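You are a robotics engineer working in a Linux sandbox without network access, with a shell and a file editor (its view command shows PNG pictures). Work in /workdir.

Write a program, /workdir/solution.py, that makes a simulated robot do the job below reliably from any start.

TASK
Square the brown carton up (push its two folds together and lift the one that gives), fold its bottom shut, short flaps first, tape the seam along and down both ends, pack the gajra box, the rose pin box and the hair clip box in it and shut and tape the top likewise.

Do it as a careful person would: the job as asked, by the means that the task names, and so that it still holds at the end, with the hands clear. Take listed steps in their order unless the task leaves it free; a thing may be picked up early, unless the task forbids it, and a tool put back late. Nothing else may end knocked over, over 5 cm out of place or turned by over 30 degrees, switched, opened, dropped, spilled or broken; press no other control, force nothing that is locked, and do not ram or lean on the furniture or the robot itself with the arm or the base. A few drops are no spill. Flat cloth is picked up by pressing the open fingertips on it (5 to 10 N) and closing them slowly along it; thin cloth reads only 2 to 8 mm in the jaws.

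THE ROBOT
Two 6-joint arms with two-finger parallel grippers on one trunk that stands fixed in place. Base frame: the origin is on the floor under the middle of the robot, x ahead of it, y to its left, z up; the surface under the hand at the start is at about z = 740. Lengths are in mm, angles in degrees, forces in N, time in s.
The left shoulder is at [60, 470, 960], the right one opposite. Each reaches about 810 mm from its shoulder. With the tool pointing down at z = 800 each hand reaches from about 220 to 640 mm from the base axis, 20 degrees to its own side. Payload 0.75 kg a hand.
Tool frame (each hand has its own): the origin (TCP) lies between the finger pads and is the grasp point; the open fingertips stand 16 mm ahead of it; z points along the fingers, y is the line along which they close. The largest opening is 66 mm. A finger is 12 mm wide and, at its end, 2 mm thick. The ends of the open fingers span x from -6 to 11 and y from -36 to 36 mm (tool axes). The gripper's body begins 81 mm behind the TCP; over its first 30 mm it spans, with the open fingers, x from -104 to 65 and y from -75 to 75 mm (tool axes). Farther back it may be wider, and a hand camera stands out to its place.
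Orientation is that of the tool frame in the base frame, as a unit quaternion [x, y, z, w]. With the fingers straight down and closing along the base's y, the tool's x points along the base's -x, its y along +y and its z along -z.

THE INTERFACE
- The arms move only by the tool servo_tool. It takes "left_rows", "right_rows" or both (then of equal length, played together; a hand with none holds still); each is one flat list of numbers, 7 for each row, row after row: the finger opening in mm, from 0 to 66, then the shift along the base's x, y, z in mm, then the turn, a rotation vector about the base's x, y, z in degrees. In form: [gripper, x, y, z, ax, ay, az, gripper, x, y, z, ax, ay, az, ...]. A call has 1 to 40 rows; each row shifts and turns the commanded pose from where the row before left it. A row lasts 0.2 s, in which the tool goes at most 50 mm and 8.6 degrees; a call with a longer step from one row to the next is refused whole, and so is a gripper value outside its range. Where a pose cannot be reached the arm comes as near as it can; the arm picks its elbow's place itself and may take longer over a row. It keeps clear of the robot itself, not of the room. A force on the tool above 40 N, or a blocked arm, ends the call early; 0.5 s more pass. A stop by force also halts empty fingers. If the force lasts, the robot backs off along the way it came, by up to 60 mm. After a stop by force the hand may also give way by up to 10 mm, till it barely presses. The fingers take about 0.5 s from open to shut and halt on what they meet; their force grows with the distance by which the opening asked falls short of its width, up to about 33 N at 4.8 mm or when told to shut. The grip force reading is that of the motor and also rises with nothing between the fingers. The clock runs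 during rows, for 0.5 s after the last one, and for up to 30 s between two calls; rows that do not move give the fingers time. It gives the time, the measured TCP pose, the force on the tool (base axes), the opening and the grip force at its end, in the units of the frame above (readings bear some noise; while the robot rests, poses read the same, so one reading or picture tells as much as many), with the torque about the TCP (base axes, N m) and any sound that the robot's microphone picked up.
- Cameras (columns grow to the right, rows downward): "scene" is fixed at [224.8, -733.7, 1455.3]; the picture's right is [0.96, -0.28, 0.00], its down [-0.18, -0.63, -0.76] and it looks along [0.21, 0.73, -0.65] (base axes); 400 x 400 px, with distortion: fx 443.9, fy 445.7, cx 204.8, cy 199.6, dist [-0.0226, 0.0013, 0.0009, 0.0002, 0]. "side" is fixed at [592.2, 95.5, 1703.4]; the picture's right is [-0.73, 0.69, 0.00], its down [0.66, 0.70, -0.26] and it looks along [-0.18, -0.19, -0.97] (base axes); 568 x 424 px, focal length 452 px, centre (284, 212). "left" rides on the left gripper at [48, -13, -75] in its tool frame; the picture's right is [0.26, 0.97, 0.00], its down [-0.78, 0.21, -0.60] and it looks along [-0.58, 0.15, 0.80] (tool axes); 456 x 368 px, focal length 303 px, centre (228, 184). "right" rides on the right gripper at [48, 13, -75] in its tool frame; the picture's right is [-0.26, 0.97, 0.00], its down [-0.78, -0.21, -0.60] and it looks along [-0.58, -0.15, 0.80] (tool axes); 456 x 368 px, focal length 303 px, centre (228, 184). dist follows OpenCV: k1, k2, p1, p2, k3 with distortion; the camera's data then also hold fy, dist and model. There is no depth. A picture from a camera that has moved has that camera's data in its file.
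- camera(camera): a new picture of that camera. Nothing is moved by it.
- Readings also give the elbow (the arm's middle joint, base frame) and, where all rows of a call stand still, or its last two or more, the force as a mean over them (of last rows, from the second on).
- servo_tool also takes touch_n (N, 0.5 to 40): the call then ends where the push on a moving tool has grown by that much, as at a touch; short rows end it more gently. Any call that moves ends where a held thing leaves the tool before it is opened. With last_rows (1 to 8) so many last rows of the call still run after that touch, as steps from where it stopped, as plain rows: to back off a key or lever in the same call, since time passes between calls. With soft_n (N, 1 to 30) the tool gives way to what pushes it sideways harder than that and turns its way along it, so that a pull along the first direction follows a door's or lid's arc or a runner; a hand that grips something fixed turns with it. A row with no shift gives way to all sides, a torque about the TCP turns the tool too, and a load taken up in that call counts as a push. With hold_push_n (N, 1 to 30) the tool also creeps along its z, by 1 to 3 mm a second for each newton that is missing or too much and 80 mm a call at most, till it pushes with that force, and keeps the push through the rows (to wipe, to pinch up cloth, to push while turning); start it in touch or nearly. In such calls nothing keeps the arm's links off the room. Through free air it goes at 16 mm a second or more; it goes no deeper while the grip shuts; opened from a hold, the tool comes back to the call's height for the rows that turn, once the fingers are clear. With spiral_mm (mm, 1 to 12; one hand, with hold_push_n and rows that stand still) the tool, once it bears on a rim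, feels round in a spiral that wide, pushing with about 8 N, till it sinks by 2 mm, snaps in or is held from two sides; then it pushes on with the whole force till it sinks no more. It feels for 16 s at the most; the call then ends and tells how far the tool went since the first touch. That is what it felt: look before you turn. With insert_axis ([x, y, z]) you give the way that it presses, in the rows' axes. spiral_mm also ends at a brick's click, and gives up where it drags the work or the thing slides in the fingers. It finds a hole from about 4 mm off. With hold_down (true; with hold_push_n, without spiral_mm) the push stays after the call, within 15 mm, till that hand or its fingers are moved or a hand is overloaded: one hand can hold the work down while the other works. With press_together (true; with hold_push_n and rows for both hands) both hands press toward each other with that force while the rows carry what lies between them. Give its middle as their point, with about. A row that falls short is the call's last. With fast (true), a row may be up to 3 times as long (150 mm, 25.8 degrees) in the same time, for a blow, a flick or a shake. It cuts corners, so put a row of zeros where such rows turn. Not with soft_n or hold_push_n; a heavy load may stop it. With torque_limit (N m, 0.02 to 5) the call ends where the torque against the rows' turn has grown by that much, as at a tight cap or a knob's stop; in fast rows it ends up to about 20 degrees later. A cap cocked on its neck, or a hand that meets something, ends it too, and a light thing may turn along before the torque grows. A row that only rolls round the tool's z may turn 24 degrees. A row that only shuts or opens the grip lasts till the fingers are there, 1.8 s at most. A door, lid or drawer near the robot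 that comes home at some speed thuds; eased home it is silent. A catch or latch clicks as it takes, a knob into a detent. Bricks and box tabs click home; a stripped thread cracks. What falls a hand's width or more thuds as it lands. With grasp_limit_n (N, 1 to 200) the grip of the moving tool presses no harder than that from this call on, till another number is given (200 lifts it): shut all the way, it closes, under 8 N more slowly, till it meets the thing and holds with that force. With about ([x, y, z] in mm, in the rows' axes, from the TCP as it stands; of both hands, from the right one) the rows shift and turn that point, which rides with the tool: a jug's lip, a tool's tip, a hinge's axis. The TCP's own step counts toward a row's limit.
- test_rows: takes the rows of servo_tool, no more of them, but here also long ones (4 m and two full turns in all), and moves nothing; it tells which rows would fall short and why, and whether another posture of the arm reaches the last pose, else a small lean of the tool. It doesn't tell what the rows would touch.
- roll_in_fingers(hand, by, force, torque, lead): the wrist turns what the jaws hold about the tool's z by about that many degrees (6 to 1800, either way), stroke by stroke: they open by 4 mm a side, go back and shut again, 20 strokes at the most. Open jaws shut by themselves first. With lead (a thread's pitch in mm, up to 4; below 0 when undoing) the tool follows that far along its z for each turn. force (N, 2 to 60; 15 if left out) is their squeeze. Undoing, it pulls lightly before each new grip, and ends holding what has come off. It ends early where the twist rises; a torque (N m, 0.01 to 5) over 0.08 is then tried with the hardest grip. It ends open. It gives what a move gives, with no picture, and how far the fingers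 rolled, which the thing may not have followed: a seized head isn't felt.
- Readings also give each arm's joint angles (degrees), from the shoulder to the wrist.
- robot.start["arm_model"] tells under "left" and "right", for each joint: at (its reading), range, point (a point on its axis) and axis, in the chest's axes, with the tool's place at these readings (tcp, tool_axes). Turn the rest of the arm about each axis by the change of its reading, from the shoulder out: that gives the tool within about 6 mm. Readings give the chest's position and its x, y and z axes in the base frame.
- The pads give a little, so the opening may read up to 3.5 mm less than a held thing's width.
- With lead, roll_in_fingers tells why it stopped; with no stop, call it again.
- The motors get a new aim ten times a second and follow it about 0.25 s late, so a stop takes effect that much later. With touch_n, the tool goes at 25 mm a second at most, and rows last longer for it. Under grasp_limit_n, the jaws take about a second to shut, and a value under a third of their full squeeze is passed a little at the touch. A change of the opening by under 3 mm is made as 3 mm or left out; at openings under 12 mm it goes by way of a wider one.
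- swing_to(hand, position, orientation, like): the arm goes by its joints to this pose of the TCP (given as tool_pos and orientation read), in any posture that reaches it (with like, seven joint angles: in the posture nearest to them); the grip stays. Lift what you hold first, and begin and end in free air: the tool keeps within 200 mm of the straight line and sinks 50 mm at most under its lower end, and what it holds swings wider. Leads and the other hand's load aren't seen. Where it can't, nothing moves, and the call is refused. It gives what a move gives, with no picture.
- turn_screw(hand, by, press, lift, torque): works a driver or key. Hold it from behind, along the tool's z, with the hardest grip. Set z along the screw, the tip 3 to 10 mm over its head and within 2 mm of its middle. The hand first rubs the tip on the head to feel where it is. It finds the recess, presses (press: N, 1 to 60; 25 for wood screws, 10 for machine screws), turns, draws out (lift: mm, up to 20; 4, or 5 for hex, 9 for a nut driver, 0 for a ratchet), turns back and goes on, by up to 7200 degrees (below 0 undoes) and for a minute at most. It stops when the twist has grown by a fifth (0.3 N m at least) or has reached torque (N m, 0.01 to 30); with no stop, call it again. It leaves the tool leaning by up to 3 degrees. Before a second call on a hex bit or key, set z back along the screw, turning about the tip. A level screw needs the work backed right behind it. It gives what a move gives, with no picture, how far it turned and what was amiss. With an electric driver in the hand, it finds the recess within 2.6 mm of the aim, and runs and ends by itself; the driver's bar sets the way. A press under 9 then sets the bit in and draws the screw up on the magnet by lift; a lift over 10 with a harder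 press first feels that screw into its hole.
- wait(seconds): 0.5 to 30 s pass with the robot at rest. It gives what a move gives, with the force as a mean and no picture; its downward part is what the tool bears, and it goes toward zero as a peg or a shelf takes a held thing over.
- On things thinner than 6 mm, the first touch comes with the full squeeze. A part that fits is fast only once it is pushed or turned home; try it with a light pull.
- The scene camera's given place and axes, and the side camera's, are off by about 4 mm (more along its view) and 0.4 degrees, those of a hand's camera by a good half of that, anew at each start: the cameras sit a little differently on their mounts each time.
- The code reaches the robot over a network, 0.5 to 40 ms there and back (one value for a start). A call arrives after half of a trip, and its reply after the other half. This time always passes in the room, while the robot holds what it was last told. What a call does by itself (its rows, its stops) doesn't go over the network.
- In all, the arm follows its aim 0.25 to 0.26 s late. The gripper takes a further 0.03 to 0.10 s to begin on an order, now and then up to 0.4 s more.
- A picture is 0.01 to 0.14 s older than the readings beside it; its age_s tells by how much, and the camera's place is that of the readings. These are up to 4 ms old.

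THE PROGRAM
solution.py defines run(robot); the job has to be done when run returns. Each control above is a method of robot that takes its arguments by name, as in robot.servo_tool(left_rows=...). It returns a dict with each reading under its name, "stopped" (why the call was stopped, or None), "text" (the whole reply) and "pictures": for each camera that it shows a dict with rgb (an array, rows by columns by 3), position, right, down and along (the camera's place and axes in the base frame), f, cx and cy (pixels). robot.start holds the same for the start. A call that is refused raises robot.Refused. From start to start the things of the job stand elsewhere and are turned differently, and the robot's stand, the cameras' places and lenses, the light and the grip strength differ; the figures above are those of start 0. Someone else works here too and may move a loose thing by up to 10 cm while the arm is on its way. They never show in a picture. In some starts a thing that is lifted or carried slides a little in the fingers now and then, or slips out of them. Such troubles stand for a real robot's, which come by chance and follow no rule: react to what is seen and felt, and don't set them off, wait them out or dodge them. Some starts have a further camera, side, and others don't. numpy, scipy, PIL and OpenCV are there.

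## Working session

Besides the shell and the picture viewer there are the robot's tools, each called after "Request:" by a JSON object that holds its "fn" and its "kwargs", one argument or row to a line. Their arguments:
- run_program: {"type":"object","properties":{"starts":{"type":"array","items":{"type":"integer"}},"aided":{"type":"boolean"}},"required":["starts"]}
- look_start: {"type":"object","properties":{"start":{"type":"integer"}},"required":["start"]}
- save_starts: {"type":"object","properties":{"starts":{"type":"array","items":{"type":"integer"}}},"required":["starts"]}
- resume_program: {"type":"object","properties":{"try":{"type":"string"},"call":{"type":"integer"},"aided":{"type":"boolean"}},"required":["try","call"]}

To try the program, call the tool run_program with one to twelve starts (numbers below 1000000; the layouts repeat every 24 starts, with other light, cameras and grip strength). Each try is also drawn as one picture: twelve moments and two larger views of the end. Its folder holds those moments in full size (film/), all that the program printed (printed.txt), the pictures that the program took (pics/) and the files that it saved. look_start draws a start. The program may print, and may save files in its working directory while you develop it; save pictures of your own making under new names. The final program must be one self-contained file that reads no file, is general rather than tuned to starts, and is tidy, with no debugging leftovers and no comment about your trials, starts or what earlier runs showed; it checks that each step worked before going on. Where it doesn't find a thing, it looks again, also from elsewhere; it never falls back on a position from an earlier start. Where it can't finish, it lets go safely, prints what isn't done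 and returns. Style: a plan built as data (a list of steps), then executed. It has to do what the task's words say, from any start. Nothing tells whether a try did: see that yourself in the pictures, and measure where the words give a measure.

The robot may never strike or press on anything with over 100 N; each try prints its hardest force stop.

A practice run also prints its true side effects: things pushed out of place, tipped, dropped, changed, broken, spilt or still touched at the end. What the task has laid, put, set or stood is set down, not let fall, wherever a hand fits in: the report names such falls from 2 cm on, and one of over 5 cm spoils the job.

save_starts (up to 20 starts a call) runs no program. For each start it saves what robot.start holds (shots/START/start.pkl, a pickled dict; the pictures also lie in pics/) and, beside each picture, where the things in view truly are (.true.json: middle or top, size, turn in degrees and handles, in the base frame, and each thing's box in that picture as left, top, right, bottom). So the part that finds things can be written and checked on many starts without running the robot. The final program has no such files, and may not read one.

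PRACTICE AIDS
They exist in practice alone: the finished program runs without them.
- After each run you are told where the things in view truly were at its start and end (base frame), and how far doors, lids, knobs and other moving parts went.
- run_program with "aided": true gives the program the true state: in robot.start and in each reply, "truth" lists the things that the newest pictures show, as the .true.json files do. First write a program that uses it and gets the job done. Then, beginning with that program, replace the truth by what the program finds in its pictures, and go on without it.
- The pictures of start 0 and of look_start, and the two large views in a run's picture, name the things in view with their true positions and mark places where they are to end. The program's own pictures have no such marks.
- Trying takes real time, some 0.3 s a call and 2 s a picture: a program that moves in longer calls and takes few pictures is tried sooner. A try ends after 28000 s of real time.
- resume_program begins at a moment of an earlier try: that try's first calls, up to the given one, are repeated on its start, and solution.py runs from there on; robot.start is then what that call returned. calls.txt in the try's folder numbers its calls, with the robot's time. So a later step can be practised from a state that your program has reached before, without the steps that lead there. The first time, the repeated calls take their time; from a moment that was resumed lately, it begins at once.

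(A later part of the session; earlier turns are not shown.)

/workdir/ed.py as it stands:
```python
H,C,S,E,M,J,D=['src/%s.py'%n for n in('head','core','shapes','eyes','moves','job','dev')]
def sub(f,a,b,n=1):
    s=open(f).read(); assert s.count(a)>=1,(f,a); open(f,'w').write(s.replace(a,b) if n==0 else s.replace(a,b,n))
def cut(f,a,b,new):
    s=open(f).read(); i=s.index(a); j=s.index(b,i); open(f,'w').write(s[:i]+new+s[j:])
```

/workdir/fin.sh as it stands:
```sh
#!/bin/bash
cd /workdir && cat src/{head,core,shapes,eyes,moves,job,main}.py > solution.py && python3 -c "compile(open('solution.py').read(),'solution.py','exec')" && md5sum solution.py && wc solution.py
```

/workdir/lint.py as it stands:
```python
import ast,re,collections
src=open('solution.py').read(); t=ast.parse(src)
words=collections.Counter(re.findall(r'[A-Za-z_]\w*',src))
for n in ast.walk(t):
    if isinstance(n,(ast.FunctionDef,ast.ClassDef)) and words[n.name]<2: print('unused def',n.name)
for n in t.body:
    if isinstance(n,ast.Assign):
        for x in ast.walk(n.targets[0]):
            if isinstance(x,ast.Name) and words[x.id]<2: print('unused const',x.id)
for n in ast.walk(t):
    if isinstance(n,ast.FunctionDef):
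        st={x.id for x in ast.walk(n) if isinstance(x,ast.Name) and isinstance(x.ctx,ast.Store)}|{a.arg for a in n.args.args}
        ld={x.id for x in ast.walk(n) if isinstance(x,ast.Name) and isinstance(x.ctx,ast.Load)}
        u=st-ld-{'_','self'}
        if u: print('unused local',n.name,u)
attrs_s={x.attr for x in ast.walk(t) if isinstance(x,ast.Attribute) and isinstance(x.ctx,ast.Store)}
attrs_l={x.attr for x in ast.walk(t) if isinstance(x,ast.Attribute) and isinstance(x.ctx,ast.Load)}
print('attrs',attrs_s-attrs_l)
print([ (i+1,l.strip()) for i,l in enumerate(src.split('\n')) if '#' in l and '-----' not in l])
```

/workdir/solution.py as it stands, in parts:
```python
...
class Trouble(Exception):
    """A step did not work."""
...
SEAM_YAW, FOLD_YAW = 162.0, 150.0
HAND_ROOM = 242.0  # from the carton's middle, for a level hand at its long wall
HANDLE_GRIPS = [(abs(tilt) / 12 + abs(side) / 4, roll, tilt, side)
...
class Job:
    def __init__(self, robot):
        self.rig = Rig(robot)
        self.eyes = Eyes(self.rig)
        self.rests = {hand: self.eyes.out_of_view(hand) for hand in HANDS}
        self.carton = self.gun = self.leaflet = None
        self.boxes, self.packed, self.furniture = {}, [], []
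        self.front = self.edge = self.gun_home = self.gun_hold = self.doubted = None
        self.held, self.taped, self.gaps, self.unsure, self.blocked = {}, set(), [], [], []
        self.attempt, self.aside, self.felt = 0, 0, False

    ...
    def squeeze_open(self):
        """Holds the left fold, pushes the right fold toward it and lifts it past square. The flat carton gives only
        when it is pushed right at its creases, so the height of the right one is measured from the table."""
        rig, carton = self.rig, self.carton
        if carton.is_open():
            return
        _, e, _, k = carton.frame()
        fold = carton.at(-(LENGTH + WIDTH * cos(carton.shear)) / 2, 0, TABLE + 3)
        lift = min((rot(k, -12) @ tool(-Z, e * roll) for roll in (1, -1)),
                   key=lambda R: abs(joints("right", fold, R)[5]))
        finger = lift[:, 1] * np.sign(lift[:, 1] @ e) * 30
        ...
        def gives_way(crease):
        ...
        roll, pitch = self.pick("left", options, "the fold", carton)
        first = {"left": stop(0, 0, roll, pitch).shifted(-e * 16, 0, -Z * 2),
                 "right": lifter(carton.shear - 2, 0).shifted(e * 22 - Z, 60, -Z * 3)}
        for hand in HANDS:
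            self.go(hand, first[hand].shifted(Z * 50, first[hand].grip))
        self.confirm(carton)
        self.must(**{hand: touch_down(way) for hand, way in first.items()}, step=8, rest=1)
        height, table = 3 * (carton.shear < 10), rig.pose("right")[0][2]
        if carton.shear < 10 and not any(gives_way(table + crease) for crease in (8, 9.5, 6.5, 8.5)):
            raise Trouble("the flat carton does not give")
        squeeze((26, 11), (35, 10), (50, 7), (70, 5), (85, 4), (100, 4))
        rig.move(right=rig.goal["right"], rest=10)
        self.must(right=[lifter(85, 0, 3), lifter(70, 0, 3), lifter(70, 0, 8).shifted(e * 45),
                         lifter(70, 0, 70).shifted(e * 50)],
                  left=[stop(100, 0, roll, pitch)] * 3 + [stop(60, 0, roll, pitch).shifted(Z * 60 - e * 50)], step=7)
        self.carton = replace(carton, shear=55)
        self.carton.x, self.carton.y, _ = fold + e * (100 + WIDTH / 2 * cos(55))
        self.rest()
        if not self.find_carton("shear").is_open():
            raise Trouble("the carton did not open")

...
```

```bash
cd /workdir && cat > e93.py <<'E'
from ed import *
sub(J,"self.attempt, self.aside, self.felt = 0, 0, False","self.attempt, self.aside, self.felt, self.crease = 0, 0, False, CREASE")
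sub(J,"HAND_ROOM = 242.0","CREASE = 8.0  # how far over the table a fingertip meets the flat carton's right fold\nHAND_ROOM = 242.0")
sub(J,'''        when it is pushed right at its creases, so the height of the right one is measured from the table."""''',
'''        when it is pushed right at its creases, so the height of the right one is measured from the table. A finger
        that slides over the fold aims lower the next time."""''')
sub(J,'''not any(gives_way(table + crease) for crease in (8, 9.5, 6.5, 8.5)):
''','''not any(gives_way(table + self.crease + rise) for rise in (0, 1.5, -1.5, 0.5)):
            self.crease = CREASE
''')
sub(J,'''            raise Trouble("the carton did not open")''','''            self.crease = max(self.crease - 1.5, CREASE - 3)
            raise Trouble("the carton did not open")''')
E
python3 e93.py && ./fin.sh && python3 lint.py; diff bak/final_e90.py solution.py; cp solution.py bak/final_e93.py
```

```text
9b6e8f9200ad394e65fb14dea28526cc  solution.py
  2292  14676 118445 solution.py
unused def run
unused local patches {'eye'}
attrs {'near', 'far'}
[(95, "LENS = {hand: vec(48, 13 * side, -91) for hand, side in MIRROR.items()}  # a hand's camera, from the fingertips"), (98, 'STIFFNESS = vec(60, 250, 220, 30, 100, 30)  # N m per radian'), (99, 'FRICTION = vec(0.28, 0.57, 0.49, 0.11, 0.10, 0.27)  # degrees that a moving joint trails'), (100, 'SAG = vec(0, 1.0, 1.25, 7.0, 5.0, 0)  # degrees per metre of lever'), (585, '# hue of (log R/G, log G/B), how far it may stray either way, and the least saturation'), (1086, "CREASE = 8.0  # how far over the table a fingertip meets the flat carton's right fold"), (1087, "HAND_ROOM = 242.0  # from the carton's middle, for a level hand at its long wall"), (2254, '# Each stage is a list of steps. After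 trouble its stage begins again; steps that are done already do nothing.'), (2280, 'except Exception as trouble:  # whatever went wrong, the hands have to let go')]
430c430,431
<     """The tape gun, its nose toward yaw. Roll is 0 where it lies hub up, 90 standing on the tape and 180 hub down."""
---
>     """The tape gun, its nose toward yaw. Roll is 0 where it lies hub up, 90 standing on the tape and 180 hub down.
>     Prop is the angle by which something holds its handle up."""
431a433
>     prop: float = 0.0
434c436
<         return rot(Z, self.yaw) @ rot(Y, {0: 0, 90: -21, 180: -4}[self.roll]) @ rot(X, -self.roll)
---
>         return rot(Z, self.yaw) @ rot(Y, self.prop - {0: 0, 90: 21, 180: 4}[self.roll]) @ rot(X, -self.roll)
437c439
<         return self.at(z=TABLE + 29 + 20 * sin(self.roll)) + vec(*local) @ self.axes().T
---
>         return self.at(z=TABLE + 29 + 20 * sin(self.roll) + 35 * sin(self.prop)) + vec(*local) @ self.axes().T
834a837,844
>     def propped(self, views, gun):
>         """The gun with its handle raised, if it stands on its tape and the pictures clearly say so."""
>         if not gun or gun.roll != 90:
>             return gun
>         match = Match(views, gun, 100)
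>         raised = match.climb(replace(gun, prop=20), 8, keys=POSE + ("prop",))
>         return raised if raised.prop > 8 and match.score(raised) > match.score(gun) + 3000 else gun
> 
846c856
<             found = self.search(some, guesses, ((200, 760), region))
---
>             found = self.propped(some, self.search(some, guesses, ((200, 760), region)))
1075a1086
> CREASE = 8.0  # how far over the table a fingertip meets the flat carton's right fold
1090,1091c1101,1102
<         self.held, self.taped, self.gaps, self.unsure = {}, set(), [], []
<         self.attempt, self.aside, self.felt = 0, 0, False
---
>         self.held, self.taped, self.gaps, self.unsure, self.blocked = {}, set(), [], [], []
>         self.attempt, self.aside, self.felt, self.crease = 0, 0, False, CREASE
1466c1477,1478
<         when it is pushed right at its creases, so the height of the right one is measured from the table."""
---
>         when it is pushed right at its creases, so the height of the right one is measured from the table. A finger
>         that slides over the fold aims lower the next time."""
1514c1526,1527
<         if carton.shear < 10 and not any(gives_way(table + crease) for crease in (8, 9.5, 6.5, 8.5)):
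---
>         if carton.shear < 10 and not any(gives_way(table + self.crease + rise) for rise in (0, 1.5, -1.5, 0.5)):
>             self.crease = CREASE
1524a1538
>             self.crease = max(self.crease - 1.5, CREASE - 3)
1754c1768,1769
<         """Grips the fallen gun and moves it, by the easiest of (cost, grip, first part, second part) options."""
---
>         """Grips the fallen gun and moves it, by the easiest of (cost, grip, first part, second part) options. It keeps
>         away from places that the fingers could not get to."""
1762a1778
>             cost += 30 * sum(np.linalg.norm(way.tip - tip) < 12 for tip in self.blocked)
1769c1785,1787
<         self.must(right=way, step=6, rest=1)
---
>         if not self.rig.move(right=way, step=6, rest=1):
>             self.blocked.append(way.tip)
>             raise Trouble("the fingers do not get to the fallen gun's handle")
1798c1816
<             pad = gun.point(along, -18, 0)
---
>             pad, low = gun.point(along, -18, 0), replace(gun, prop=0).point(along, -18, 0)
1800c1818
<             last = handle_grip(pad + shift + Z * 4, gun.yaw, roll, tilt, side + 55 * (gun.roll == 90))
---
>             last = handle_grip(low + shift + Z * 4, gun.yaw, roll, tilt, side + 55 * (gun.roll == 90))
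2251c2269
< ATTEMPTS = 12
---
> ATTEMPTS = 16
```

Request:
{"fn": "run_program", "kwargs": {
  "starts": [168,170,172,174,176,178,180,182,184,186,188,190]
}}

```text
start 168: the program ran to its end; ended at 1398 s after 640 calls; force stops 1, the hardest at 40 N; side effects: none; picture: runs/143_start168/film.png
truly, at the start (base frame, mm): gajra box middle [310.0, 107.0, 758.0], turned 60.0 degrees; brown carton inside top [397.0, -149.0, 813.0], turned -125.0 degrees; rose pin box middle [439.0, 51.0, 755.0], turned -34.0 degrees; hair clip box middle [628.0, 142.0, 757.0], turned -115.0 degrees; brown carton left bottom flap middle [384.0, -103.0, 748.0], turned to 0.0 degrees (shut 90.0, open 0.0); brown carton front bottom flap middle [363.0, -125.0, 742.0], turned to 0.0 degrees (shut 90.0, open 0.0); brown carton left wall middle [447.0, -147.0, 748.0], turned to 2.0 degrees (shut 90.0, open 0.0); brown carton back bottom flap middle [283.0, -240.0, 751.0], turned to 0.0 degrees (shut 90.0, open 0.0); brown carton back wall middle [349.0, -286.0, 751.0], turned to 178.0 degrees (shut 90.0, open 0.0); brown carton left top flap middle [510.0, -192.0, 748.0], turned to 0.0 degrees (shut 90.0, open 0.0); brown carton front top flap middle [496.0, -219.0, 742.0], turned to 0.0 degrees (shut 90.0, open 0.0); brown carton right bottom flap middle [268.0, -266.0, 744.0], turned to -0.0 degrees (shut 90.0, open 0.0); brown carton right wall middle [332.0, -311.0, 744.0], turned to 2.0 degrees (shut 90.0, open 0.0); brown carton back top flap middle [416.0, -333.0, 751.0], turned to 0.0 degrees (shut 90.0, open 0.0); brown carton right top flap middle [395.0, -356.0, 744.0], turned to -0.0 degrees (shut 90.0, open 0.0); carton leaflet middle [695.0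, -189.0, 873.0], turned -91.0 degrees
truly, at the end (base frame, mm): brown carton middle [338.0, -83.0, 787.0], turned 159.0 degrees; red tape gun middle [414.0, -455.0, 769.0], turned 7.0 degrees; brown carton front top flap middle [350.0, -50.0, 833.0], turned to 90.3 degrees (shut 90.0, open 0.0); brown carton left top flap middle [425.0, -39.0, 829.0], turned to 90.0 degrees (shut 90.0, open 0.0); silk kerchief middle [413.0, -691.0, 765.0], its own corners [[305.0, -710.0, 804.0], [325.0, -595.0, 740.0], [553.0, -729.0, 741.0], [463.0, -815.0, 776.0]], 27% lying open; brown carton back top flap middle [375.0, 18.0, 833.0], turned to 90.3 degrees (shut 90.0, open 0.0); brown carton right top flap middle [301.0, 7.0, 829.0], turned to 90.0 degrees (shut 90.0, open 0.0); brown carton back wall middle [388.0, 51.0, 787.0], turned to 90.3 degrees (shut 90.0, open 0.0)
truly, parts that move: brown carton left bottom flap turns from 90 (shut) to 0 (open) degrees: 0 at the start, -0.2 to 138 on the way, 89.8 at the end; brown carton front bottom flap turns from 90 (shut) to 0 (open) degrees: 0 at the start, 0 to 90.3 on the way, 90 at the end; brown carton left wall turns from 90 (shut) to 0 (open) degrees: 2 at the start, 2 to 135 on the way, 89.7 at the end; brown carton back bottom flap turns from 90 (shut) to 0 (open) degrees: 0 at the start, -1.6 to 90.4 on the way, 89.9 at the end; brown carton back wall turns from 90 (shut) to 0 (open) degrees: 178 at the start, 45 to 178 on the way, 90.3 at the end; brown carton left top flap turns from 90 (shut) to 0 (open) degrees: 0 at the start, 0 to 129.1 on the way, 90 at the end; brown carton front top flap turns from 90 (shut) to 0 (open) degrees: 0 at the start, -1.5 to 90.3 on the way, 90.3 at the end; brown carton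 right bottom flap turns from 90 (shut) to 0 (open) degrees: -0 at the start, -0 to 138.7 on the way, 89.7 at the end
Trying to shut and tape the top: stopped in row 18 (right hand): the held thing left the tool.
The carton is packed and taped shut.

start 170: the program ran to its end; ended at 1517 s after 712 calls; force stops 0; side effects: none; picture: runs/143_start170/film.png
truly, at the start (base frame, mm): brown carton middle [415.0, -110.0, 742.0], turned -98.0 degrees; gajra box middle [347.0, 162.0, 758.0], turned -63.0 degrees; brown carton inside top [376.0, -105.0, 813.0], turned -98.0 degrees; rose pin box middle [447.0, 85.0, 755.0], turned 90.0 degrees; hair clip box middle [583.0, 137.0, 757.0], turned 79.0 degrees; brown carton back wall middle [395.0, -249.0, 751.0], turned to 178.0 degrees (shut 90.0, open 0.0); brown carton back bottom flap middle [314.0, -237.0, 751.0], turned to 0.0 degrees (shut 90.0, open 0.0); brown carton back top flap middle [475.0, -260.0, 751.0], turned to 0.0 degrees (shut 90.0, open 0.0); brown carton left wall middle [419.0, -80.0, 748.0], turned to 2.0 degrees (shut 90.0, open 0.0); brown carton front bottom flap middle [334.0, -99.0, 742.0], turned to 0.0 degrees (shut 90.0, open 0.0); brown carton left bottom flap middle [342.0, -69.0, 748.0], turned to 0.0 degrees (shut 90.0, open 0.0); brown carton front top flap middle [495.0, -122.0, 742.0], turned to 0.0 degrees (shut 90.0, open 0.0); brown carton left top flap middle [496.0, -91.0, 748.0], turned to 0.0 degrees (shut 90.0, open 0.0); red tape gun middle [427.0, -432.0, 769.0], turned 4.0 degrees; carton leaflet middle [724.0, -231.0, 873.0], turned -96.0 degrees
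truly, at the end (base frame, mm): brown carton middle [352.0, -75.0, 787.0], turned 160.0 degrees; red tape gun middle [422.0, -423.0, 769.0], turned 15.0 degrees; brown carton front top flap middle [364.0, -42.0, 833.0], turned to 90.3 degrees (shut 90.0, open 0.0); silk kerchief middle [463.0, -641.0, 765.0], its own corners [[355.0, -660.0, 804.0], [375.0, -545.0, 740.0], [603.0, -679.0, 741.0], [513.0, -765.0, 776.0]], 27% lying open; brown carton back top flap middle [388.0, 27.0, 833.0], turned to 90.3 degrees (shut 90.0, open 0.0); brown carton right top flap middle [314.0, 16.0, 829.0], turned to 90.0 degrees (shut 90.0, open 0.0); brown carton back wall middle [400.0, 60.0, 787.0], turned to 90.6 degrees (shut 90.0, open 0.0); brown carton left top flap middle [438.0, -31.0, 829.0], turned to 90.0 degrees (shut 90.0, open 0.0)
truly, parts that move: brown carton back wall turns from 90 (shut) to 0 (open) degrees: 178 at the start, 45 to 178 on the way, 90.6 at the end; brown carton back bottom flap turns from 90 (shut) to 0 (open) degrees: 0 at the start, -0.7 to 90.4 on the way, 90 at the end; brown carton back top flap turns from 90 (shut) to 0 (open) degrees: 0 at the start, -111.7 to 90.3 on the way, 90.3 at the end; brown carton left wall turns from 90 (shut) to 0 (open) degrees: 2 at the start, 2 to 135 on the way, 89.4 at the end; brown carton front bottom flap turns from 90 (shut) to 0 (open) degrees: 0 at the start, 0 to 90.4 on the way, 90 at the end; brown carton left bottom flap turns from 90 (shut) to 0 (open) degrees: 0 at the start, 0 to 135 on the way, 89.7 at the end; brown carton front top flap turns from 90 (shut) to 0 (open) degrees: 0 at the start, -0.6 to 90.3 on the way, 90.3 at the end; brown carton left top flap turns from 90 (shut) to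 0 (open) degrees: 0 at the start, 0 to 127.7 on the way, 90 at the end
Trying to shut and tape the top: the tape does not stick to the seam.
The right hand did not get clear: stopped (right hand): the held thing left the tool.
The carton is packed and taped shut.

start 172: the program ran to its end; ended at 1798 s after 816 calls; force stops 0; side effects: none; picture: runs/143_start172/film.png
truly, at the start (base frame, mm): brown carton middle [439.0, -140.0, 742.0], turned -88.0 degrees; gajra box middle [303.0, 68.0, 758.0], turned 88.0 degrees; brown carton inside top [400.0, -141.0, 813.0], turned -88.0 degrees; rose pin box middle [416.0, 136.0, 755.0], turned -105.0 degrees; hair clip box middle [506.0, 98.0, 757.0], turned -107.0 degrees; brown carton left bottom flap middle [361.0, -113.0, 748.0], turned to 0.0 degrees (shut 90.0, open 0.0); brown carton front bottom flap middle [358.0, -143.0, 742.0], turned to 0.0 degrees (shut 90.0, open 0.0); brown carton left wall middle [438.0, -110.0, 748.0], turned to 2.0 degrees (shut 90.0, open 0.0); brown carton back bottom flap middle [364.0, -283.0, 751.0], turned to 0.0 degrees (shut 90.0, open 0.0); brown carton back wall middle [445.0, -280.0, 751.0], turned to 178.0 degrees (shut 90.0, open 0.0); brown carton right bottom flap middle [369.0, -313.0, 744.0], turned to -0.0 degrees (shut 90.0, open 0.0); brown carton left top flap middle [515.0, -106.0, 748.0], turned to 0.0 degrees (shut 90.0, open 0.0); brown carton front top flap middle [520.0, -136.0, 742.0], turned to 0.0 degrees (shut 90.0, open 0.0); brown carton right wall middle [446.0, -310.0, 744.0], turned to 2.0 degrees (shut 90.0, open 0.0); brown carton back top flap middle [526.0, -276.0, 751.0], turned to -0.0 degrees (shut 90.0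, open 0.0); brown carton right top flap middle [523.0, -306.0, 744.0], turned to -0.0 degrees (shut 90.0, open 0.0)
truly, at the end (base frame, mm): brown carton middle [368.0, -102.0, 787.0], turned 164.0 degrees; red tape gun middle [449.0, -505.0, 769.0], turned 4.0 degrees; brown carton front top flap middle [378.0, -68.0, 833.0], turned to 90.2 degrees (shut 90.0, open 0.0); silk kerchief middle [413.0, -691.0, 765.0], its own corners [[305.0, -710.0, 804.0], [325.0, -595.0, 740.0], [553.0, -729.0, 741.0], [463.0, -815.0, 776.0]], 27% lying open; brown carton right top flap middle [324.0, -16.0, 829.0], turned to 90.0 degrees (shut 90.0, open 0.0); brown carton left top flap middle [451.0, -51.0, 829.0], turned to 90.0 degrees (shut 90.0, open 0.0)
truly, parts that move: brown carton left bottom flap turns from 90 (shut) to 0 (open) degrees: 0 at the start, -0.1 to 136.1 on the way, 89.9 at the end; brown carton front bottom flap turns from 90 (shut) to 0 (open) degrees: 0 at the start, -0.3 to 90.3 on the way, 90 at the end; brown carton left wall turns from 90 (shut) to 0 (open) degrees: 2 at the start, 2 to 135 on the way, 90 at the end; brown carton back bottom flap turns from 90 (shut) to 0 (open) degrees: 0 at the start, -4.2 to 90.4 on the way, 90 at the end; brown carton back wall turns from 90 (shut) to 0 (open) degrees: 178 at the start, 45 to 178 on the way, 90 at the end; brown carton right bottom flap turns from 90 (shut) to 0 (open) degrees: -0 at the start, -0 to 137.9 on the way, 89.7 at the end; brown carton left top flap turns from 90 (shut) to 0 (open) degrees: 0 at the start, 0 to 128.4 on the way, 90 at the end; brown carton front top flap turns from 90 (shut) to 0 (open) degrees: 0 at the start, -5.3 to 90.3 on the way, 90.2 at the end
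Trying to shut and tape the bottom: the tape does not stick to the wall.
The right hand did not get clear: stopped in row 23 (right hand): the held thing left the tool.
Trying to shut and tape the bottom: stopped in row 16 (right hand): the held thing left the tool.
Trying to shut and tape the bottom: stopped in row 5 (right hand): the held thing left the tool.
Trying to pack the gajra box: stopped in row 6 (right hand): the held thing left the tool.
The carton is packed and taped shut.

start 174: the program ran to its end; ended at 1500 s after 714 calls; force stops 0; side effects: none; picture: runs/143_start174/film.png
truly, at the start (base frame, mm): brown carton middle [366.0, -62.0, 742.0], turned -60.0 degrees; gajra box middle [390.0, 175.0, 758.0], turned 152.0 degrees; brown carton inside top [332.0, -82.0, 813.0], turned -60.0 degrees; rose pin box middle [699.0, 173.0, 755.0], turned -49.0 degrees; hair clip box middle [523.0, 90.0, 757.0], turned 48.0 degrees; brown carton back bottom flap middle [366.0, -224.0, 751.0], turned to 0.0 degrees (shut 90.0, open 0.0); brown carton back wall middle [437.0, -183.0, 751.0], turned to 178.0 degrees (shut 90.0, open 0.0); brown carton right bottom flap middle [385.0, -248.0, 744.0], turned to -0.0 degrees (shut 90.0, open 0.0); brown carton right wall middle [452.0, -209.0, 744.0], turned to 2.0 degrees (shut 90.0, open 0.0); brown carton front bottom flap middle [296.0, -103.0, 742.0], turned to 0.0 degrees (shut 90.0, open 0.0); brown carton back top flap middle [507.0, -142.0, 751.0], turned to 0.0 degrees (shut 90.0, open 0.0); brown carton left bottom flap middle [284.0, -75.0, 748.0], turned to 0.0 degrees (shut 90.0, open 0.0); brown carton left wall middle [351.0, -36.0, 748.0], turned to 2.0 degrees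 (shut 90.0, open 0.0); brown carton front top flap middle [436.0, -21.0, 742.0], turned to 0.0 degrees (shut 90.0, open 0.0); brown carton left top flap middle [418.0, 3.0, 748.0], turned to 0.0 degrees (shut 90.0, open 0.0); red tape gun middle [441.0, -394.0, 769.0], turned -1.0 degrees
truly, at the end (base frame, mm): brown carton middle [360.0, -84.0, 787.0], turned 163.0 degrees; red tape gun middle [451.0, -398.0, 769.0], turned -3.0 degrees; brown carton front top flap middle [370.0, -50.0, 833.0], turned to 90.1 degrees (shut 90.0, open 0.0); silk kerchief middle [463.0, -641.0, 765.0], its own corners [[355.0, -660.0, 804.0], [375.0, -545.0, 740.0], [603.0, -679.0, 741.0], [513.0, -765.0, 776.0]], 27% lying open; brown carton back top flap middle [390.0, 19.0, 833.0], turned to 90.3 degrees (shut 90.0, open 0.0); brown carton back wall middle [401.0, 54.0, 787.0], turned to 90.7 degrees (shut 90.0, open 0.0); brown carton right top flap middle [317.0, 4.0, 829.0], turned to 90.0 degrees (shut 90.0, open 0.0); brown carton left top flap middle [443.0, -35.0, 829.0], turned to 90.0 degrees (shut 90.0, open 0.0)
truly, parts that move: brown carton back bottom flap turns from 90 (shut) to 0 (open) degrees: 0 at the start, 0 to 90.4 on the way, 90 at the end; brown carton back wall turns from 90 (shut) to 0 (open) degrees: 178 at the start, 45 to 178 on the way, 90.7 at the end; brown carton right bottom flap turns from 90 (shut) to 0 (open) degrees: -0 at the start, -0 to 137.6 on the way, 89.8 at the end; brown carton right wall turns from 90 (shut) to 0 (open) degrees: 2 at the start, 2 to 135 on the way, 89.3 at the end; brown carton front bottom flap turns from 90 (shut) to 0 (open) degrees: 0 at the start, 0 to 90.4 on the way, 90 at the end; brown carton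 back top flap turns from 90 (shut) to 0 (open) degrees: 0 at the start, -114.3 to 90.4 on the way, 90.3 at the end; brown carton left bottom flap turns from 90 (shut) to 0 (open) degrees: 0 at the start, -0.2 to 137.4 on the way, 89.7 at the end; brown carton left wall turns from 90 (shut) to 0 (open) degrees: 2 at the start, 2 to 135 on the way, 89.3 at the end
Trying to square the carton up: the carton did not open.
Trying to shut and tape the bottom: stopped (right hand): the held thing left the tool.
Trying to pack the rose pin box: neither hand gets at the rose pin box.
The carton is packed and taped shut.

start 176: the program ran to its end; ended at 1591 s after 684 calls; force stops 0; side effects: none; picture: runs/143_start176/film.png
truly, at the start (base frame, mm): brown carton middle [393.0, -116.0, 742.0], turned -90.0 degrees; gajra box middle [303.0, 104.0, 758.0], turned -86.0 degrees; brown carton inside top [353.0, -116.0, 813.0], turned -90.0 degrees; rose pin box middle [423.0, 45.0, 755.0], turned -91.0 degrees; hair clip box middle [591.0, 103.0, 757.0], turned 123.0 degrees; brown carton back wall middle [393.0, -256.0, 751.0], turned to 178.0 degrees (shut 90.0, open 0.0); brown carton back bottom flap middle [312.0, -256.0, 751.0], turned to 0.0 degrees (shut 90.0, open 0.0); brown carton left wall middle [393.0, -86.0, 748.0], turned to 2.0 degrees (shut 90.0, open 0.0); brown carton front bottom flap middle [312.0, -116.0, 742.0], turned to 0.0 degrees (shut 90.0, open 0.0); brown carton left bottom flap middle [316.0, -86.0, 748.0], turned to 0.0 degrees (shut 90.0, open 0.0); brown carton back top flap middle [474.0, -256.0, 751.0], turned to 0.0 degrees (shut 90.0, open 0.0); brown carton front top flap middle [474.0, -116.0,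 742.0], turned to 0.0 degrees (shut 90.0, open 0.0); brown carton left top flap middle [470.0, -86.0, 748.0], turned to 0.0 degrees (shut 90.0, open 0.0); carton leaflet middle [692.0, -186.0, 873.0], turned -90.0 degrees; red tape gun middle [412.0, -487.0, 769.0], turned 2.0 degrees
truly, at the end (base frame, mm): brown carton middle [356.0, -85.0, 787.0], turned 160.0 degrees; silk kerchief middle [413.0, -691.0, 765.0], its own corners [[305.0, -710.0, 804.0], [325.0, -595.0, 740.0], [553.0, -729.0, 741.0], [463.0, -815.0, 776.0]], 27% lying open; red tape gun middle [408.0, -489.0, 769.0], turned 6.0 degrees; brown carton back top flap middle [390.0, 17.0, 833.0], turned to 90.3 degrees (shut 90.0, open 0.0); brown carton right top flap middle [317.0, 6.0, 829.0], turned to 90.0 degrees (shut 90.0, open 0.0); brown carton back wall middle [402.0, 51.0, 787.0], turned to 91.4 degrees (shut 90.0, open 0.0)
truly, parts that move: brown carton back wall turns from 90 (shut) to 0 (open) degrees: 178 at the start, 45 to 178 on the way, 91.4 at the end; brown carton back bottom flap turns from 90 (shut) to 0 (open) degrees: 0 at the start, -3.7 to 90.4 on the way, 90 at the end; brown carton left wall turns from 90 (shut) to 0 (open) degrees: 2 at the start, 2 to 135 on the way, 88.6 at the end; brown carton front bottom flap turns from 90 (shut) to 0 (open) degrees: 0 at the start, -0.6 to 90.4 on the way, 90 at the end; brown carton left bottom flap turns from 90 (shut) to 0 (open) degrees: 0 at the start, -0.2 to 132.8 on the way, 89.7 at the end; brown carton back top flap turns from 90 (shut) to 0 (open) degrees: 0 at the start, -110.2 to 90.3 on the way, 90.3 at the end; brown carton front top flap turns from 90 (shut) to 0 (open) degrees: 0 at the start, -0.4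 to 90.3 on the way, 90.3 at the end; brown carton left top flap turns from 90 (shut) to 0 (open) degrees: 0 at the start, -0.5 to 127 on the way, 90 at the end
Trying to pack the hair clip box: stopped in row 6 (right hand): the held thing left the tool.
Trying to shut and tape the top: stopped in row 35 (right hand): the held thing left the tool.
Trying to shut and tape the top: stopped in row 8 (right hand): the held thing left the tool.
The carton is packed and taped shut.

start 178: the program ran to its end; ended at 1632 s after 682 calls; force stops 0; side effects: none; picture: runs/143_start178/film.png
truly, at the start (base frame, mm): brown carton middle [443.0, -66.0, 742.0], turned -90.0 degrees; gajra box middle [342.0, 102.0, 758.0], turned -2.0 degrees; brown carton inside top [403.0, -66.0, 813.0], turned -90.0 degrees; rose pin box middle [405.0, 202.0, 755.0], turned 43.0 degrees; hair clip box middle [633.0, 141.0, 757.0], turned 63.0 degrees; brown carton back bottom flap middle [362.0, -206.0, 751.0], turned to 0.0 degrees (shut 90.0, open 0.0); brown carton front bottom flap middle [362.0, -66.0, 742.0], turned to 0.0 degrees (shut 90.0, open 0.0); brown carton left bottom flap middle [366.0, -36.0, 748.0], turned to 0.0 degrees (shut 90.0, open 0.0); brown carton back wall middle [443.0, -206.0, 751.0], turned to 178.0 degrees (shut 90.0, open 0.0); brown carton left wall middle [443.0, -36.0, 748.0], turned to 2.0 degrees (shut 90.0, open 0.0); brown carton back top flap middle [524.0, -206.0, 751.0], turned to 0.0 degrees (shut 90.0, open 0.0); brown carton front top flap middle [524.0, -66.0, 742.0], turned to 0.0 degrees (shut 90.0, open 0.0); brown carton left top flap middle [520.0, -36.0, 748.0], turned to 0.0 degrees (shut 90.0,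 open 0.0); red tape gun middle [462.0, -437.0, 769.0], turned 2.0 degrees
truly, at the end (base frame, mm): brown carton middle [359.0, -80.0, 787.0], turned 162.0 degrees; silk kerchief middle [463.0, -641.0, 765.0], its own corners [[355.0, -660.0, 804.0], [375.0, -545.0, 740.0], [603.0, -679.0, 741.0], [513.0, -765.0, 776.0]], 27% lying open; red tape gun middle [468.0, -439.0, 769.0], turned -10.0 degrees
truly, parts that move: brown carton back bottom flap turns from 90 (shut) to 0 (open) degrees: 0 at the start, 0 to 90.4 on the way, 90 at the end; brown carton front bottom flap turns from 90 (shut) to 0 (open) degrees: 0 at the start, 0 to 90.3 on the way, 90 at the end; brown carton left bottom flap turns from 90 (shut) to 0 (open) degrees: 0 at the start, 0 to 136.2 on the way, 89.7 at the end; brown carton back wall turns from 90 (shut) to 0 (open) degrees: 178 at the start, 45 to 178 on the way, 90.4 at the end; brown carton left wall turns from 90 (shut) to 0 (open) degrees: 2 at the start, 2 to 135 on the way, 89.6 at the end; brown carton back top flap turns from 90 (shut) to 0 (open) degrees: 0 at the start, -112.7 to 90.3 on the way, 90.3 at the end; brown carton front top flap turns from 90 (shut) to 0 (open) degrees: 0 at the start, -0.5 to 90.3 on the way, 90.2 at the end; brown carton left top flap turns from 90 (shut) to 0 (open) degrees: 0 at the start, 0 to 129 on the way, 90 at the end
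Trying to pack the gajra box: neither hand gets at the gajra box.
The carton is packed and taped shut.

start 180: the program ran to its end; ended at 1413 s after 618 calls; force stops 0; side effects: none; picture: runs/143_start180/film.png
truly, at the start (base frame, mm): brown carton middle [443.0, -66.0, 742.0], turned -90.0 degrees; gajra box middle [363.0, 180.0, 758.0], turned 73.0 degrees; brown carton inside top [403.0, -66.0, 813.0], turned -90.0 degrees; rose pin box middle [469.0, 170.0, 755.0], turned 72.0 degrees; hair clip box middle [594.0, 182.0, 757.0], turned -57.0 degrees; brown carton front bottom flap middle [362.0, -66.0, 742.0], turned to 0.0 degrees (shut 90.0, open 0.0); brown carton back bottom flap middle [362.0, -206.0, 751.0], turned to 0.0 degrees (shut 90.0, open 0.0); brown carton back wall middle [443.0, -206.0, 751.0], turned to 178.0 degrees (shut 90.0, open 0.0); brown carton left bottom flap middle [366.0, -36.0, 748.0], turned to 0.0 degrees (shut 90.0, open 0.0); brown carton left wall middle [443.0, -36.0, 748.0], turned to 2.0 degrees (shut 90.0, open 0.0); brown carton right bottom flap middle [366.0, -236.0, 744.0], turned to -0.0 degrees (shut 90.0, open 0.0); brown carton right wall middle [443.0, -236.0, 744.0], turned to 2.0 degrees (shut 90.0, open 0.0); brown carton front top flap middle [524.0, -66.0, 742.0], turned to 0.0 degrees (shut 90.0, open 0.0); brown carton left top flap middle [520.0, -36.0, 748.0], turned to 0.0 degrees (shut 90.0, open 0.0); brown carton back top flap middle [524.0, -206.0, 751.0], turned to 0.0 degrees (shut 90.0, open 0.0); brown carton right top flap middle [521.0, -236.0, 744.0], turned to -0.0 degrees (shut 90.0, open 0.0)
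truly, at the end (base frame, mm): brown carton middle [351.0, -80.0, 787.0], turned 161.0 degrees; silk kerchief middle [463.0, -641.0, 765.0], its own corners [[355.0, -660.0, 804.0], [375.0, -545.0, 740.0], [603.0, -679.0, 741.0], [513.0, -765.0, 776.0]], 27% lying open; red tape gun middle [463.0, -426.0, 769.0], turned 15.0 degrees; brown carton back top flap middle [385.0, 22.0, 833.0], turned to 90.3 degrees (shut 90.0, open 0.0); brown carton back wall middle [397.0, 56.0, 787.0], turned to 90.5 degrees (shut 90.0, open 0.0); brown carton right top flap middle [311.0, 9.0, 829.0], turned to 90.0 degrees (shut 90.0, open 0.0)
truly, parts that move: brown carton front bottom flap turns from 90 (shut) to 0 (open) degrees: 0 at the start, 0 to 90.3 on the way, 90 at the end; brown carton back bottom flap turns from 90 (shut) to 0 (open) degrees: 0 at the start, 0 to 90.4 on the way, 90 at the end; brown carton back wall turns from 90 (shut) to 0 (open) degrees: 178 at the start, 45 to 178 on the way, 90.5 at the end; brown carton left bottom flap turns from 90 (shut) to 0 (open) degrees: 0 at the start, -0.1 to 136.5 on the way, 89.7 at the end; brown carton left wall turns from 90 (shut) to 0 (open) degrees: 2 at the start, 2 to 135 on the way, 89.5 at the end; brown carton right bottom flap turns from 90 (shut) to 0 (open) degrees: -0 at the start, -0 to 132.9 on the way, 89.7 at the end; brown carton right wall turns from 90 (shut) to 0 (open) degrees: 2 at the start, 2 to 135 on the way, 89.5 at the end; brown carton front top flap turns from 90 (shut) to 0 (open) degrees: 0 at the start, -1.3 to 90.3 on the way, 90.2 at the end
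The carton is packed and taped shut.

start 182: the program ran to its end; ended at 1385 s after 612 calls; force stops 0; side effects: none; picture: runs/143_start182/film.png
truly, at the start (base frame, mm): brown carton middle [397.0, -129.0, 742.0], turned -90.0 degrees; gajra box middle [297.0, 59.0, 758.0], turned 108.0 degrees; brown carton inside top [358.0, -129.0, 813.0], turned -90.0 degrees; rose pin box middle [520.0, 185.0, 755.0], turned 10.0 degrees; hair clip box middle [429.0, 52.0, 757.0], turned -49.0 degrees; brown carton back wall middle [396.0, -269.0, 751.0], turned to 178.0 degrees (shut 90.0, open 0.0); brown carton back top flap middle [478.0, -270.0, 751.0], turned to 0.0 degrees (shut 90.0, open 0.0); brown carton back bottom flap middle [315.0, -269.0, 751.0], turned to 0.0 degrees (shut 90.0, open 0.0); red tape gun middle [416.0, -469.0, 769.0], turned 14.0 degrees; brown carton front top flap middle [478.0, -130.0, 742.0], turned to 0.0 degrees (shut 90.0, open 0.0); brown carton front bottom flap middle [316.0, -129.0, 742.0], turned to 0.0 degrees (shut 90.0, open 0.0); brown carton left wall middle [397.0, -99.0, 748.0], turned to 2.0 degrees (shut 90.0, open 0.0); brown carton left top flap middle [475.0, -100.0, 748.0], turned to 0.0 degrees (shut 90.0, open 0.0); brown carton left bottom flap middle [320.0, -99.0, 748.0], turned to 0.0 degrees (shut 90.0, open 0.0); carton leaflet middle [630.0, -96.0, 873.0], turned -85.0 degrees
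truly, at the end (base frame, mm): brown carton middle [340.0, -79.0, 787.0], turned 165.0 degrees; red tape gun middle [427.0, -466.0, 769.0], turned 14.0 degrees; silk kerchief middle [413.0, -691.0, 765.0], its own corners [[305.0, -710.0, 804.0], [325.0, -595.0, 740.0], [553.0, -729.0, 741.0], [463.0, -815.0, 776.0]], 27% lying open; brown carton back top flap middle [368.0, 25.0, 833.0], turned to 90.3 degrees (shut 90.0, open 0.0); brown carton back wall middle [377.0, 60.0, 787.0], turned to 90.1 degrees (shut 90.0, open 0.0); brown carton right top flap middle [294.0, 8.0, 829.0], turned to 90.0 degrees (shut 90.0, open 0.0)
truly, parts that move: brown carton back wall turns from 90 (shut) to 0 (open) degrees: 178 at the start, 45 to 178 on the way, 90.1 at the end; brown carton back top flap turns from 90 (shut) to 0 (open) degrees: 0 at the start, -117.7 to 90.3 on the way, 90.3 at the end; brown carton back bottom flap turns from 90 (shut) to 0 (open) degrees: 0 at the start, -0.5 to 90.4 on the way, 90 at the end; brown carton front top flap turns from 90 (shut) to 0 (open) degrees: 0 at the start, -0.8 to 90.3 on the way, 90.2 at the end; brown carton front bottom flap turns from 90 (shut) to 0 (open) degrees: 0 at the start, -0.3 to 90.4 on the way, 90 at the end; brown carton left wall turns from 90 (shut) to 0 (open) degrees: 2 at the start, 2 to 135 on the way, 89.9 at the end; brown carton left top flap turns from 90 (shut) to 0 (open) degrees: 0 at the start, 0 to 128.5 on the way, 90 at the end; brown carton left bottom flap turns from 90 (shut) to 0 (open) degrees: 0 at the start, -0.3 to 134.8 on the way, 89.7 at the end
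The carton is packed and taped shut.

start 184: the program ran to its end; ended at 1754 s after 800 calls; force stops 0; side effects: none; picture: runs/143_start184/film.png
truly, at the start (base frame, mm): brown carton middle [371.0, -51.0, 742.0], turned -93.0 degrees; gajra box middle [387.0, 113.0, 758.0], turned -167.0 degrees; brown carton inside top [332.0, -49.0, 813.0], turned -93.0 degrees; rose pin box middle [387.0, 213.0, 755.0], turned -17.0 degrees; hair clip box middle [512.0, 115.0, 757.0], turned 71.0 degrees; brown carton left wall middle [373.0, -21.0, 748.0], turned to 2.0 degrees (shut 90.0, open 0.0); brown carton left bottom flap middle [295.0, -17.0, 748.0], turned to 0.0 degrees (shut 90.0, open 0.0); brown carton left top flap middle [450.0, -25.0, 748.0], turned to 0.0 degrees (shut 90.0, open 0.0); brown carton front bottom flap middle [290.0, -47.0, 742.0], turned to 0.0 degrees (shut 90.0, open 0.0); brown carton back bottom flap middle [284.0, -187.0, 751.0], turned to 0.0 degrees (shut 90.0, open 0.0); brown carton front top flap middle [452.0, -55.0, 742.0], turned to 0.0 degrees (shut 90.0, open 0.0); brown carton back wall middle [365.0, -191.0, 751.0], turned to 178.0 degrees (shut 90.0, open 0.0); brown carton right bottom flap middle [286.0, -217.0, 744.0], turned to -0.0 degrees (shut 90.0, open 0.0); brown carton right wall middle [363.0, -221.0, 744.0], turned to 2.0 degrees (shut 90.0, open 0.0); brown carton back top flap middle [446.0, -195.0, 751.0], turned to 0.0 degrees (shut 90.0, open 0.0); brown carton right top flap middle [441.0, -225.0, 744.0], turned to -0.0 degrees (shut 90.0, open 0.0)
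truly, at the end (base frame, mm): brown carton middle [345.0, -89.0, 787.0], turned 159.0 degrees; silk kerchief middle [413.0, -641.0, 765.0], its own corners [[305.0, -660.0, 804.0], [325.0, -545.0, 740.0], [553.0, -679.0, 741.0], [463.0, -765.0, 776.0]], 27% lying open; red tape gun middle [425.0, -403.0, 769.0], turned 18.0 degrees; brown carton back top flap middle [383.0, 12.0, 833.0], turned to 90.3 degrees (shut 90.0, open 0.0); brown carton right top flap middle [309.0, 2.0, 829.0], turned to 90.0 degrees (shut 90.0, open 0.0); brown carton back wall middle [396.0, 46.0, 787.0], turned to 90.5 degrees (shut 90.0, open 0.0)
truly, parts that move: brown carton left wall turns from 90 (shut) to 0 (open) degrees: 2 at the start, 2 to 135 on the way, 89.5 at the end; brown carton left bottom flap turns from 90 (shut) to 0 (open) degrees: 0 at the start, -0.4 to 135.5 on the way, 89.7 at the end; brown carton left top flap turns from 90 (shut) to 0 (open) degrees: 0 at the start, 0 to 129.2 on the way, 90 at the end; brown carton front bottom flap turns from 90 (shut) to 0 (open) degrees: 0 at the start, -0.6 to 90.4 on the way, 90 at the end; brown carton back bottom flap turns from 90 (shut) to 0 (open) degrees: 0 at the start, -0.7 to 90.4 on the way, 90 at the end; brown carton front top flap turns from 90 (shut) to 0 (open) degrees: 0 at the start, -1 to 90.4 on the way, 90.3 at the end; brown carton back wall turns from 90 (shut) to 0 (open) degrees: 178 at the start, 45 to 178 on the way, 90.5 at the end; brown carton right bottom flap turns from 90 (shut) to 0 (open) degrees: -0 at the start, -0 to 133.2 on the way, 89.8 at the end
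Trying to shut and tape the top: the gun has slipped or caught on the carton.
The carton is packed and taped shut.

start 186: the program ran to its end; ended at 1403 s after 627 calls; force stops 0; side effects: none; picture: runs/143_start186/film.png
truly, at the start (base frame, mm): brown carton middle [454.0, -62.0, 742.0], turned -114.0 degrees; gajra box middle [373.0, 154.0, 758.0], turned -72.0 degrees; brown carton inside top [418.0, -46.0, 813.0], turned -114.0 degrees; rose pin box middle [463.0, 136.0, 755.0], turned -87.0 degrees; hair clip box middle [629.0, 153.0, 757.0], turned -4.0 degrees; brown carton back bottom flap middle [323.0, -158.0, 751.0], turned to 0.0 degrees (shut 90.0, open 0.0); brown carton right bottom flap middle [314.0, -187.0, 744.0], turned to -0.0 degrees (shut 90.0, open 0.0); brown carton back wall middle [397.0, -191.0, 751.0], turned to 178.0 degrees (shut 90.0, open 0.0); brown carton right wall middle [385.0, -218.0, 744.0], turned to 2.0 degrees (shut 90.0, open 0.0); brown carton front bottom flap middle [379.0, -30.0, 742.0], turned to 0.0 degrees (shut 90.0, open 0.0); brown carton left bottom flap middle [395.0, -4.0, 748.0], turned to 0.0 degrees (shut 90.0, open 0.0); brown carton back top flap middle [472.0, -223.0, 751.0], turned to 0.0 degrees (shut 90.0, open 0.0); brown carton left wall middle [466.0, -35.0, 748.0], turned to 2.0 degrees (shut 90.0, open 0.0); brown carton right top flap middle [456.0, -249.0, 744.0], turned to -0.0 degrees (shut 90.0, open 0.0); brown carton front top flap middle [528.0, -95.0, 742.0], turned to 0.0 degrees (shut 90.0, open 0.0); brown carton left top flap middle [537.0, -66.0, 748.0], turned to 0.0 degrees (shut 90.0, open 0.0)
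truly, at the end (base frame, mm): brown carton middle [354.0, -86.0, 787.0], turned 162.0 degrees; silk kerchief middle [463.0, -691.0, 765.0], its own corners [[355.0, -710.0, 804.0], [375.0, -595.0, 740.0], [603.0, -729.0, 741.0], [513.0, -815.0, 776.0]], 27% lying open; red tape gun middle [540.0, -479.0, 769.0], turned 7.0 degrees; brown carton back top flap middle [386.0, 17.0, 833.0], turned to 90.3 degrees (shut 90.0, open 0.0); brown carton back wall middle [397.0, 51.0, 787.0], turned to 90.1 degrees (shut 90.0, open 0.0)
truly, parts that move: brown carton back bottom flap turns from 90 (shut) to 0 (open) degrees: 0 at the start, -1.4 to 90.4 on the way, 90 at the end; brown carton right bottom flap turns from 90 (shut) to 0 (open) degrees: -0 at the start, -0 to 133.9 on the way, 89.7 at the end; brown carton back wall turns from 90 (shut) to 0 (open) degrees: 178 at the start, 45 to 178 on the way, 90.1 at the end; brown carton right wall turns from 90 (shut) to 0 (open) degrees: 2 at the start, 2 to 135 on the way, 89.9 at the end; brown carton front bottom flap turns from 90 (shut) to 0 (open) degrees: 0 at the start, -1.2 to 90.3 on the way, 90 at the end; brown carton left bottom flap turns from 90 (shut) to 0 (open) degrees: 0 at the start, -0.1 to 133.1 on the way, 89.7 at the end; brown carton back top flap turns from 90 (shut) to 0 (open) degrees: 0 at the start, -115.1 to 90.3 on the way, 90.3 at the end; brown carton left wall turns from 90 (shut) to 0 (open) degrees: 2 at the start, 2 to 135 on the way, 89.9 at the end
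The carton is packed and taped shut.

start 188: the program ran to its end; ended at 1431 s after 635 calls; force stops 0; side effects: none; picture: runs/143_start188/film.png
truly, at the start (base frame, mm): brown carton middle [441.0, -85.0, 742.0], turned -100.0 degrees; gajra box middle [375.0, 122.0, 758.0], turned -160.0 degrees; brown carton inside top [402.0, -78.0, 813.0], turned -100.0 degrees; rose pin box middle [509.0, 154.0, 755.0], turned 79.0 degrees; hair clip box middle [652.0, 188.0, 757.0], turned 35.0 degrees; brown carton front bottom flap middle [361.0, -71.0, 742.0], turned to 0.0 degrees (shut 90.0, open 0.0); brown carton back bottom flap middle [335.0, -208.0, 751.0], turned to 0.0 degrees (shut 90.0, open 0.0); brown carton left bottom flap middle [370.0, -42.0, 748.0], turned to 0.0 degrees (shut 90.0, open 0.0); brown carton right bottom flap middle [334.0, -238.0, 744.0], turned to -0.0 degrees (shut 90.0, open 0.0); brown carton left wall middle [446.0, -56.0, 748.0], turned to 2.0 degrees (shut 90.0, open 0.0); brown carton back wall middle [415.0, -223.0, 751.0], turned to 178.0 degrees (shut 90.0, open 0.0); brown carton right wall middle [410.0, -253.0, 744.0], turned to 2.0 degrees (shut 90.0, open 0.0); brown carton left top flap middle [523.0, -70.0, 748.0], turned to 0.0 degrees (shut 90.0, open 0.0); brown carton front top flap middle [521.0, -100.0, 742.0], turned to 0.0 degrees (shut 90.0, open 0.0); brown carton back top flap middle [495.0, -238.0, 751.0], turned to 0.0 degrees (shut 90.0, open 0.0)
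truly, at the end (base frame, mm): brown carton middle [344.0, -80.0, 787.0], turned 162.0 degrees; silk kerchief middle [463.0, -641.0, 765.0], its own corners [[355.0, -660.0, 804.0], [375.0, -545.0, 740.0], [603.0, -679.0, 741.0], [513.0, -765.0, 776.0]], 27% lying open; red tape gun middle [442.0, -412.0, 769.0], turned 17.0 degrees; brown carton back top flap middle [376.0, 23.0, 833.0], turned to 90.3 degrees (shut 90.0, open 0.0); brown carton back wall middle [387.0, 57.0, 787.0], turned to 90.3 degrees (shut 90.0, open 0.0); brown carton right top flap middle [303.0, 9.0, 829.0], turned to 90.0 degrees (shut 90.0, open 0.0)
truly, parts that move: brown carton front bottom flap turns from 90 (shut) to 0 (open) degrees: 0 at the start, 0 to 90.4 on the way, 90 at the end; brown carton back bottom flap turns from 90 (shut) to 0 (open) degrees: 0 at the start, 0 to 90.4 on the way, 90 at the end; brown carton left bottom flap turns from 90 (shut) to 0 (open) degrees: 0 at the start, -0.6 to 135.5 on the way, 89.7 at the end; brown carton right bottom flap turns from 90 (shut) to 0 (open) degrees: -0 at the start, -0 to 137.2 on the way, 89.7 at the end; brown carton left wall turns from 90 (shut) to 0 (open) degrees: 2 at the start, 2 to 135 on the way, 89.6 at the end; brown carton back wall turns from 90 (shut) to 0 (open) degrees: 178 at the start, 45 to 178 on the way, 90.3 at the end; brown carton right wall turns from 90 (shut) to 0 (open) degrees: 2 at the start, 2 to 135 on the way, 89.7 at the end; brown carton left top flap turns from 90 (shut) to 0 (open) degrees: 0 at the start, 0 to 129.1 on the way, 90 at the end
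The carton is packed and taped shut.

start 190: the program ran to its end; ended at 1455 s after 627 calls; force stops 0; side effects: none; picture: runs/143_start190/film.png
truly, at the start (base frame, mm): gajra box middle [305.0, 95.0, 758.0], turned -77.0 degrees; brown carton inside top [427.0, -109.0, 813.0], turned -105.0 degrees; rose pin box middle [610.0, 108.0, 755.0], turned -94.0 degrees; hair clip box middle [431.0, 88.0, 757.0], turned 60.0 degrees; brown carton left bottom flap middle [398.0, -70.0, 748.0], turned to 0.0 degrees (shut 90.0, open 0.0); brown carton back bottom flap middle [350.0, -233.0, 751.0], turned to 0.0 degrees (shut 90.0, open 0.0); brown carton front bottom flap middle [387.0, -98.0, 742.0], turned to 0.0 degrees (shut 90.0, open 0.0); brown carton right bottom flap middle [346.0, -263.0, 744.0], turned to -0.0 degrees (shut 90.0, open 0.0); brown carton back wall middle [429.0, -254.0, 751.0], turned to 178.0 degrees (shut 90.0, open 0.0); brown carton left wall middle [473.0, -90.0, 748.0], turned to 2.0 degrees (shut 90.0, open 0.0); brown carton right wall middle [421.0, -284.0, 744.0], turned to 2.0 degrees (shut 90.0, open 0.0); brown carton back top flap middle [508.0, -275.0, 751.0], turned to 0.0 degrees (shut 90.0, open 0.0); brown carton left top flap middle [548.0, -110.0, 748.0], turned to 0.0 degrees (shut 90.0, open 0.0); brown carton front top flap middle [544.0, -140.0, 742.0], turned to 0.0 degrees (shut 90.0, open 0.0); brown carton right top flap middle [496.0, -303.0, 744.0], turned to -0.0 degrees (shut 90.0, open 0.0); carton leaflet middle [697.0, -190.0, 873.0], turned -90.0 degrees
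truly, at the end (base frame, mm): brown carton middle [352.0, -89.0, 787.0], turned 162.0 degrees; silk kerchief middle [413.0, -691.0, 765.0], its own corners [[305.0, -710.0, 804.0], [325.0, -595.0, 740.0], [553.0, -729.0, 741.0], [463.0, -815.0, 776.0]], 27% lying open; red tape gun middle [421.0, -495.0, 769.0], turned 7.0 degrees; brown carton back top flap middle [383.0, 15.0, 833.0], turned to 90.3 degrees (shut 90.0, open 0.0); brown carton back wall middle [394.0, 49.0, 787.0], turned to 91.0 degrees (shut 90.0, open 0.0); brown carton right top flap middle [310.0, 1.0, 829.0], turned to 90.0 degrees (shut 90.0, open 0.0)
truly, parts that move: brown carton left bottom flap turns from 90 (shut) to 0 (open) degrees: 0 at the start, 0 to 131 on the way, 89.7 at the end; brown carton back bottom flap turns from 90 (shut) to 0 (open) degrees: 0 at the start, -0.8 to 90.4 on the way, 90 at the end; brown carton front bottom flap turns from 90 (shut) to 0 (open) degrees: 0 at the start, -0.5 to 90.4 on the way, 90 at the end; brown carton right bottom flap turns from 90 (shut) to 0 (open) degrees: -0 at the start, -0.2 to 131.5 on the way, 89.7 at the end; brown carton back wall turns from 90 (shut) to 0 (open) degrees: 178 at the start, 45 to 178 on the way, 91 at the end; brown carton left wall turns from 90 (shut) to 0 (open) degrees: 2 at the start, 2 to 135 on the way, 89 at the end; brown carton right wall turns from 90 (shut) to 0 (open) degrees: 2 at the start, 2 to 135 on the way, 89 at the end; brown carton back top flap turns from 90 (shut) to 0 (open) degrees: 0 at the start, -113.2 to 90.4 on the way, 90.3 at the end
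The carton is packed and taped shut.
```

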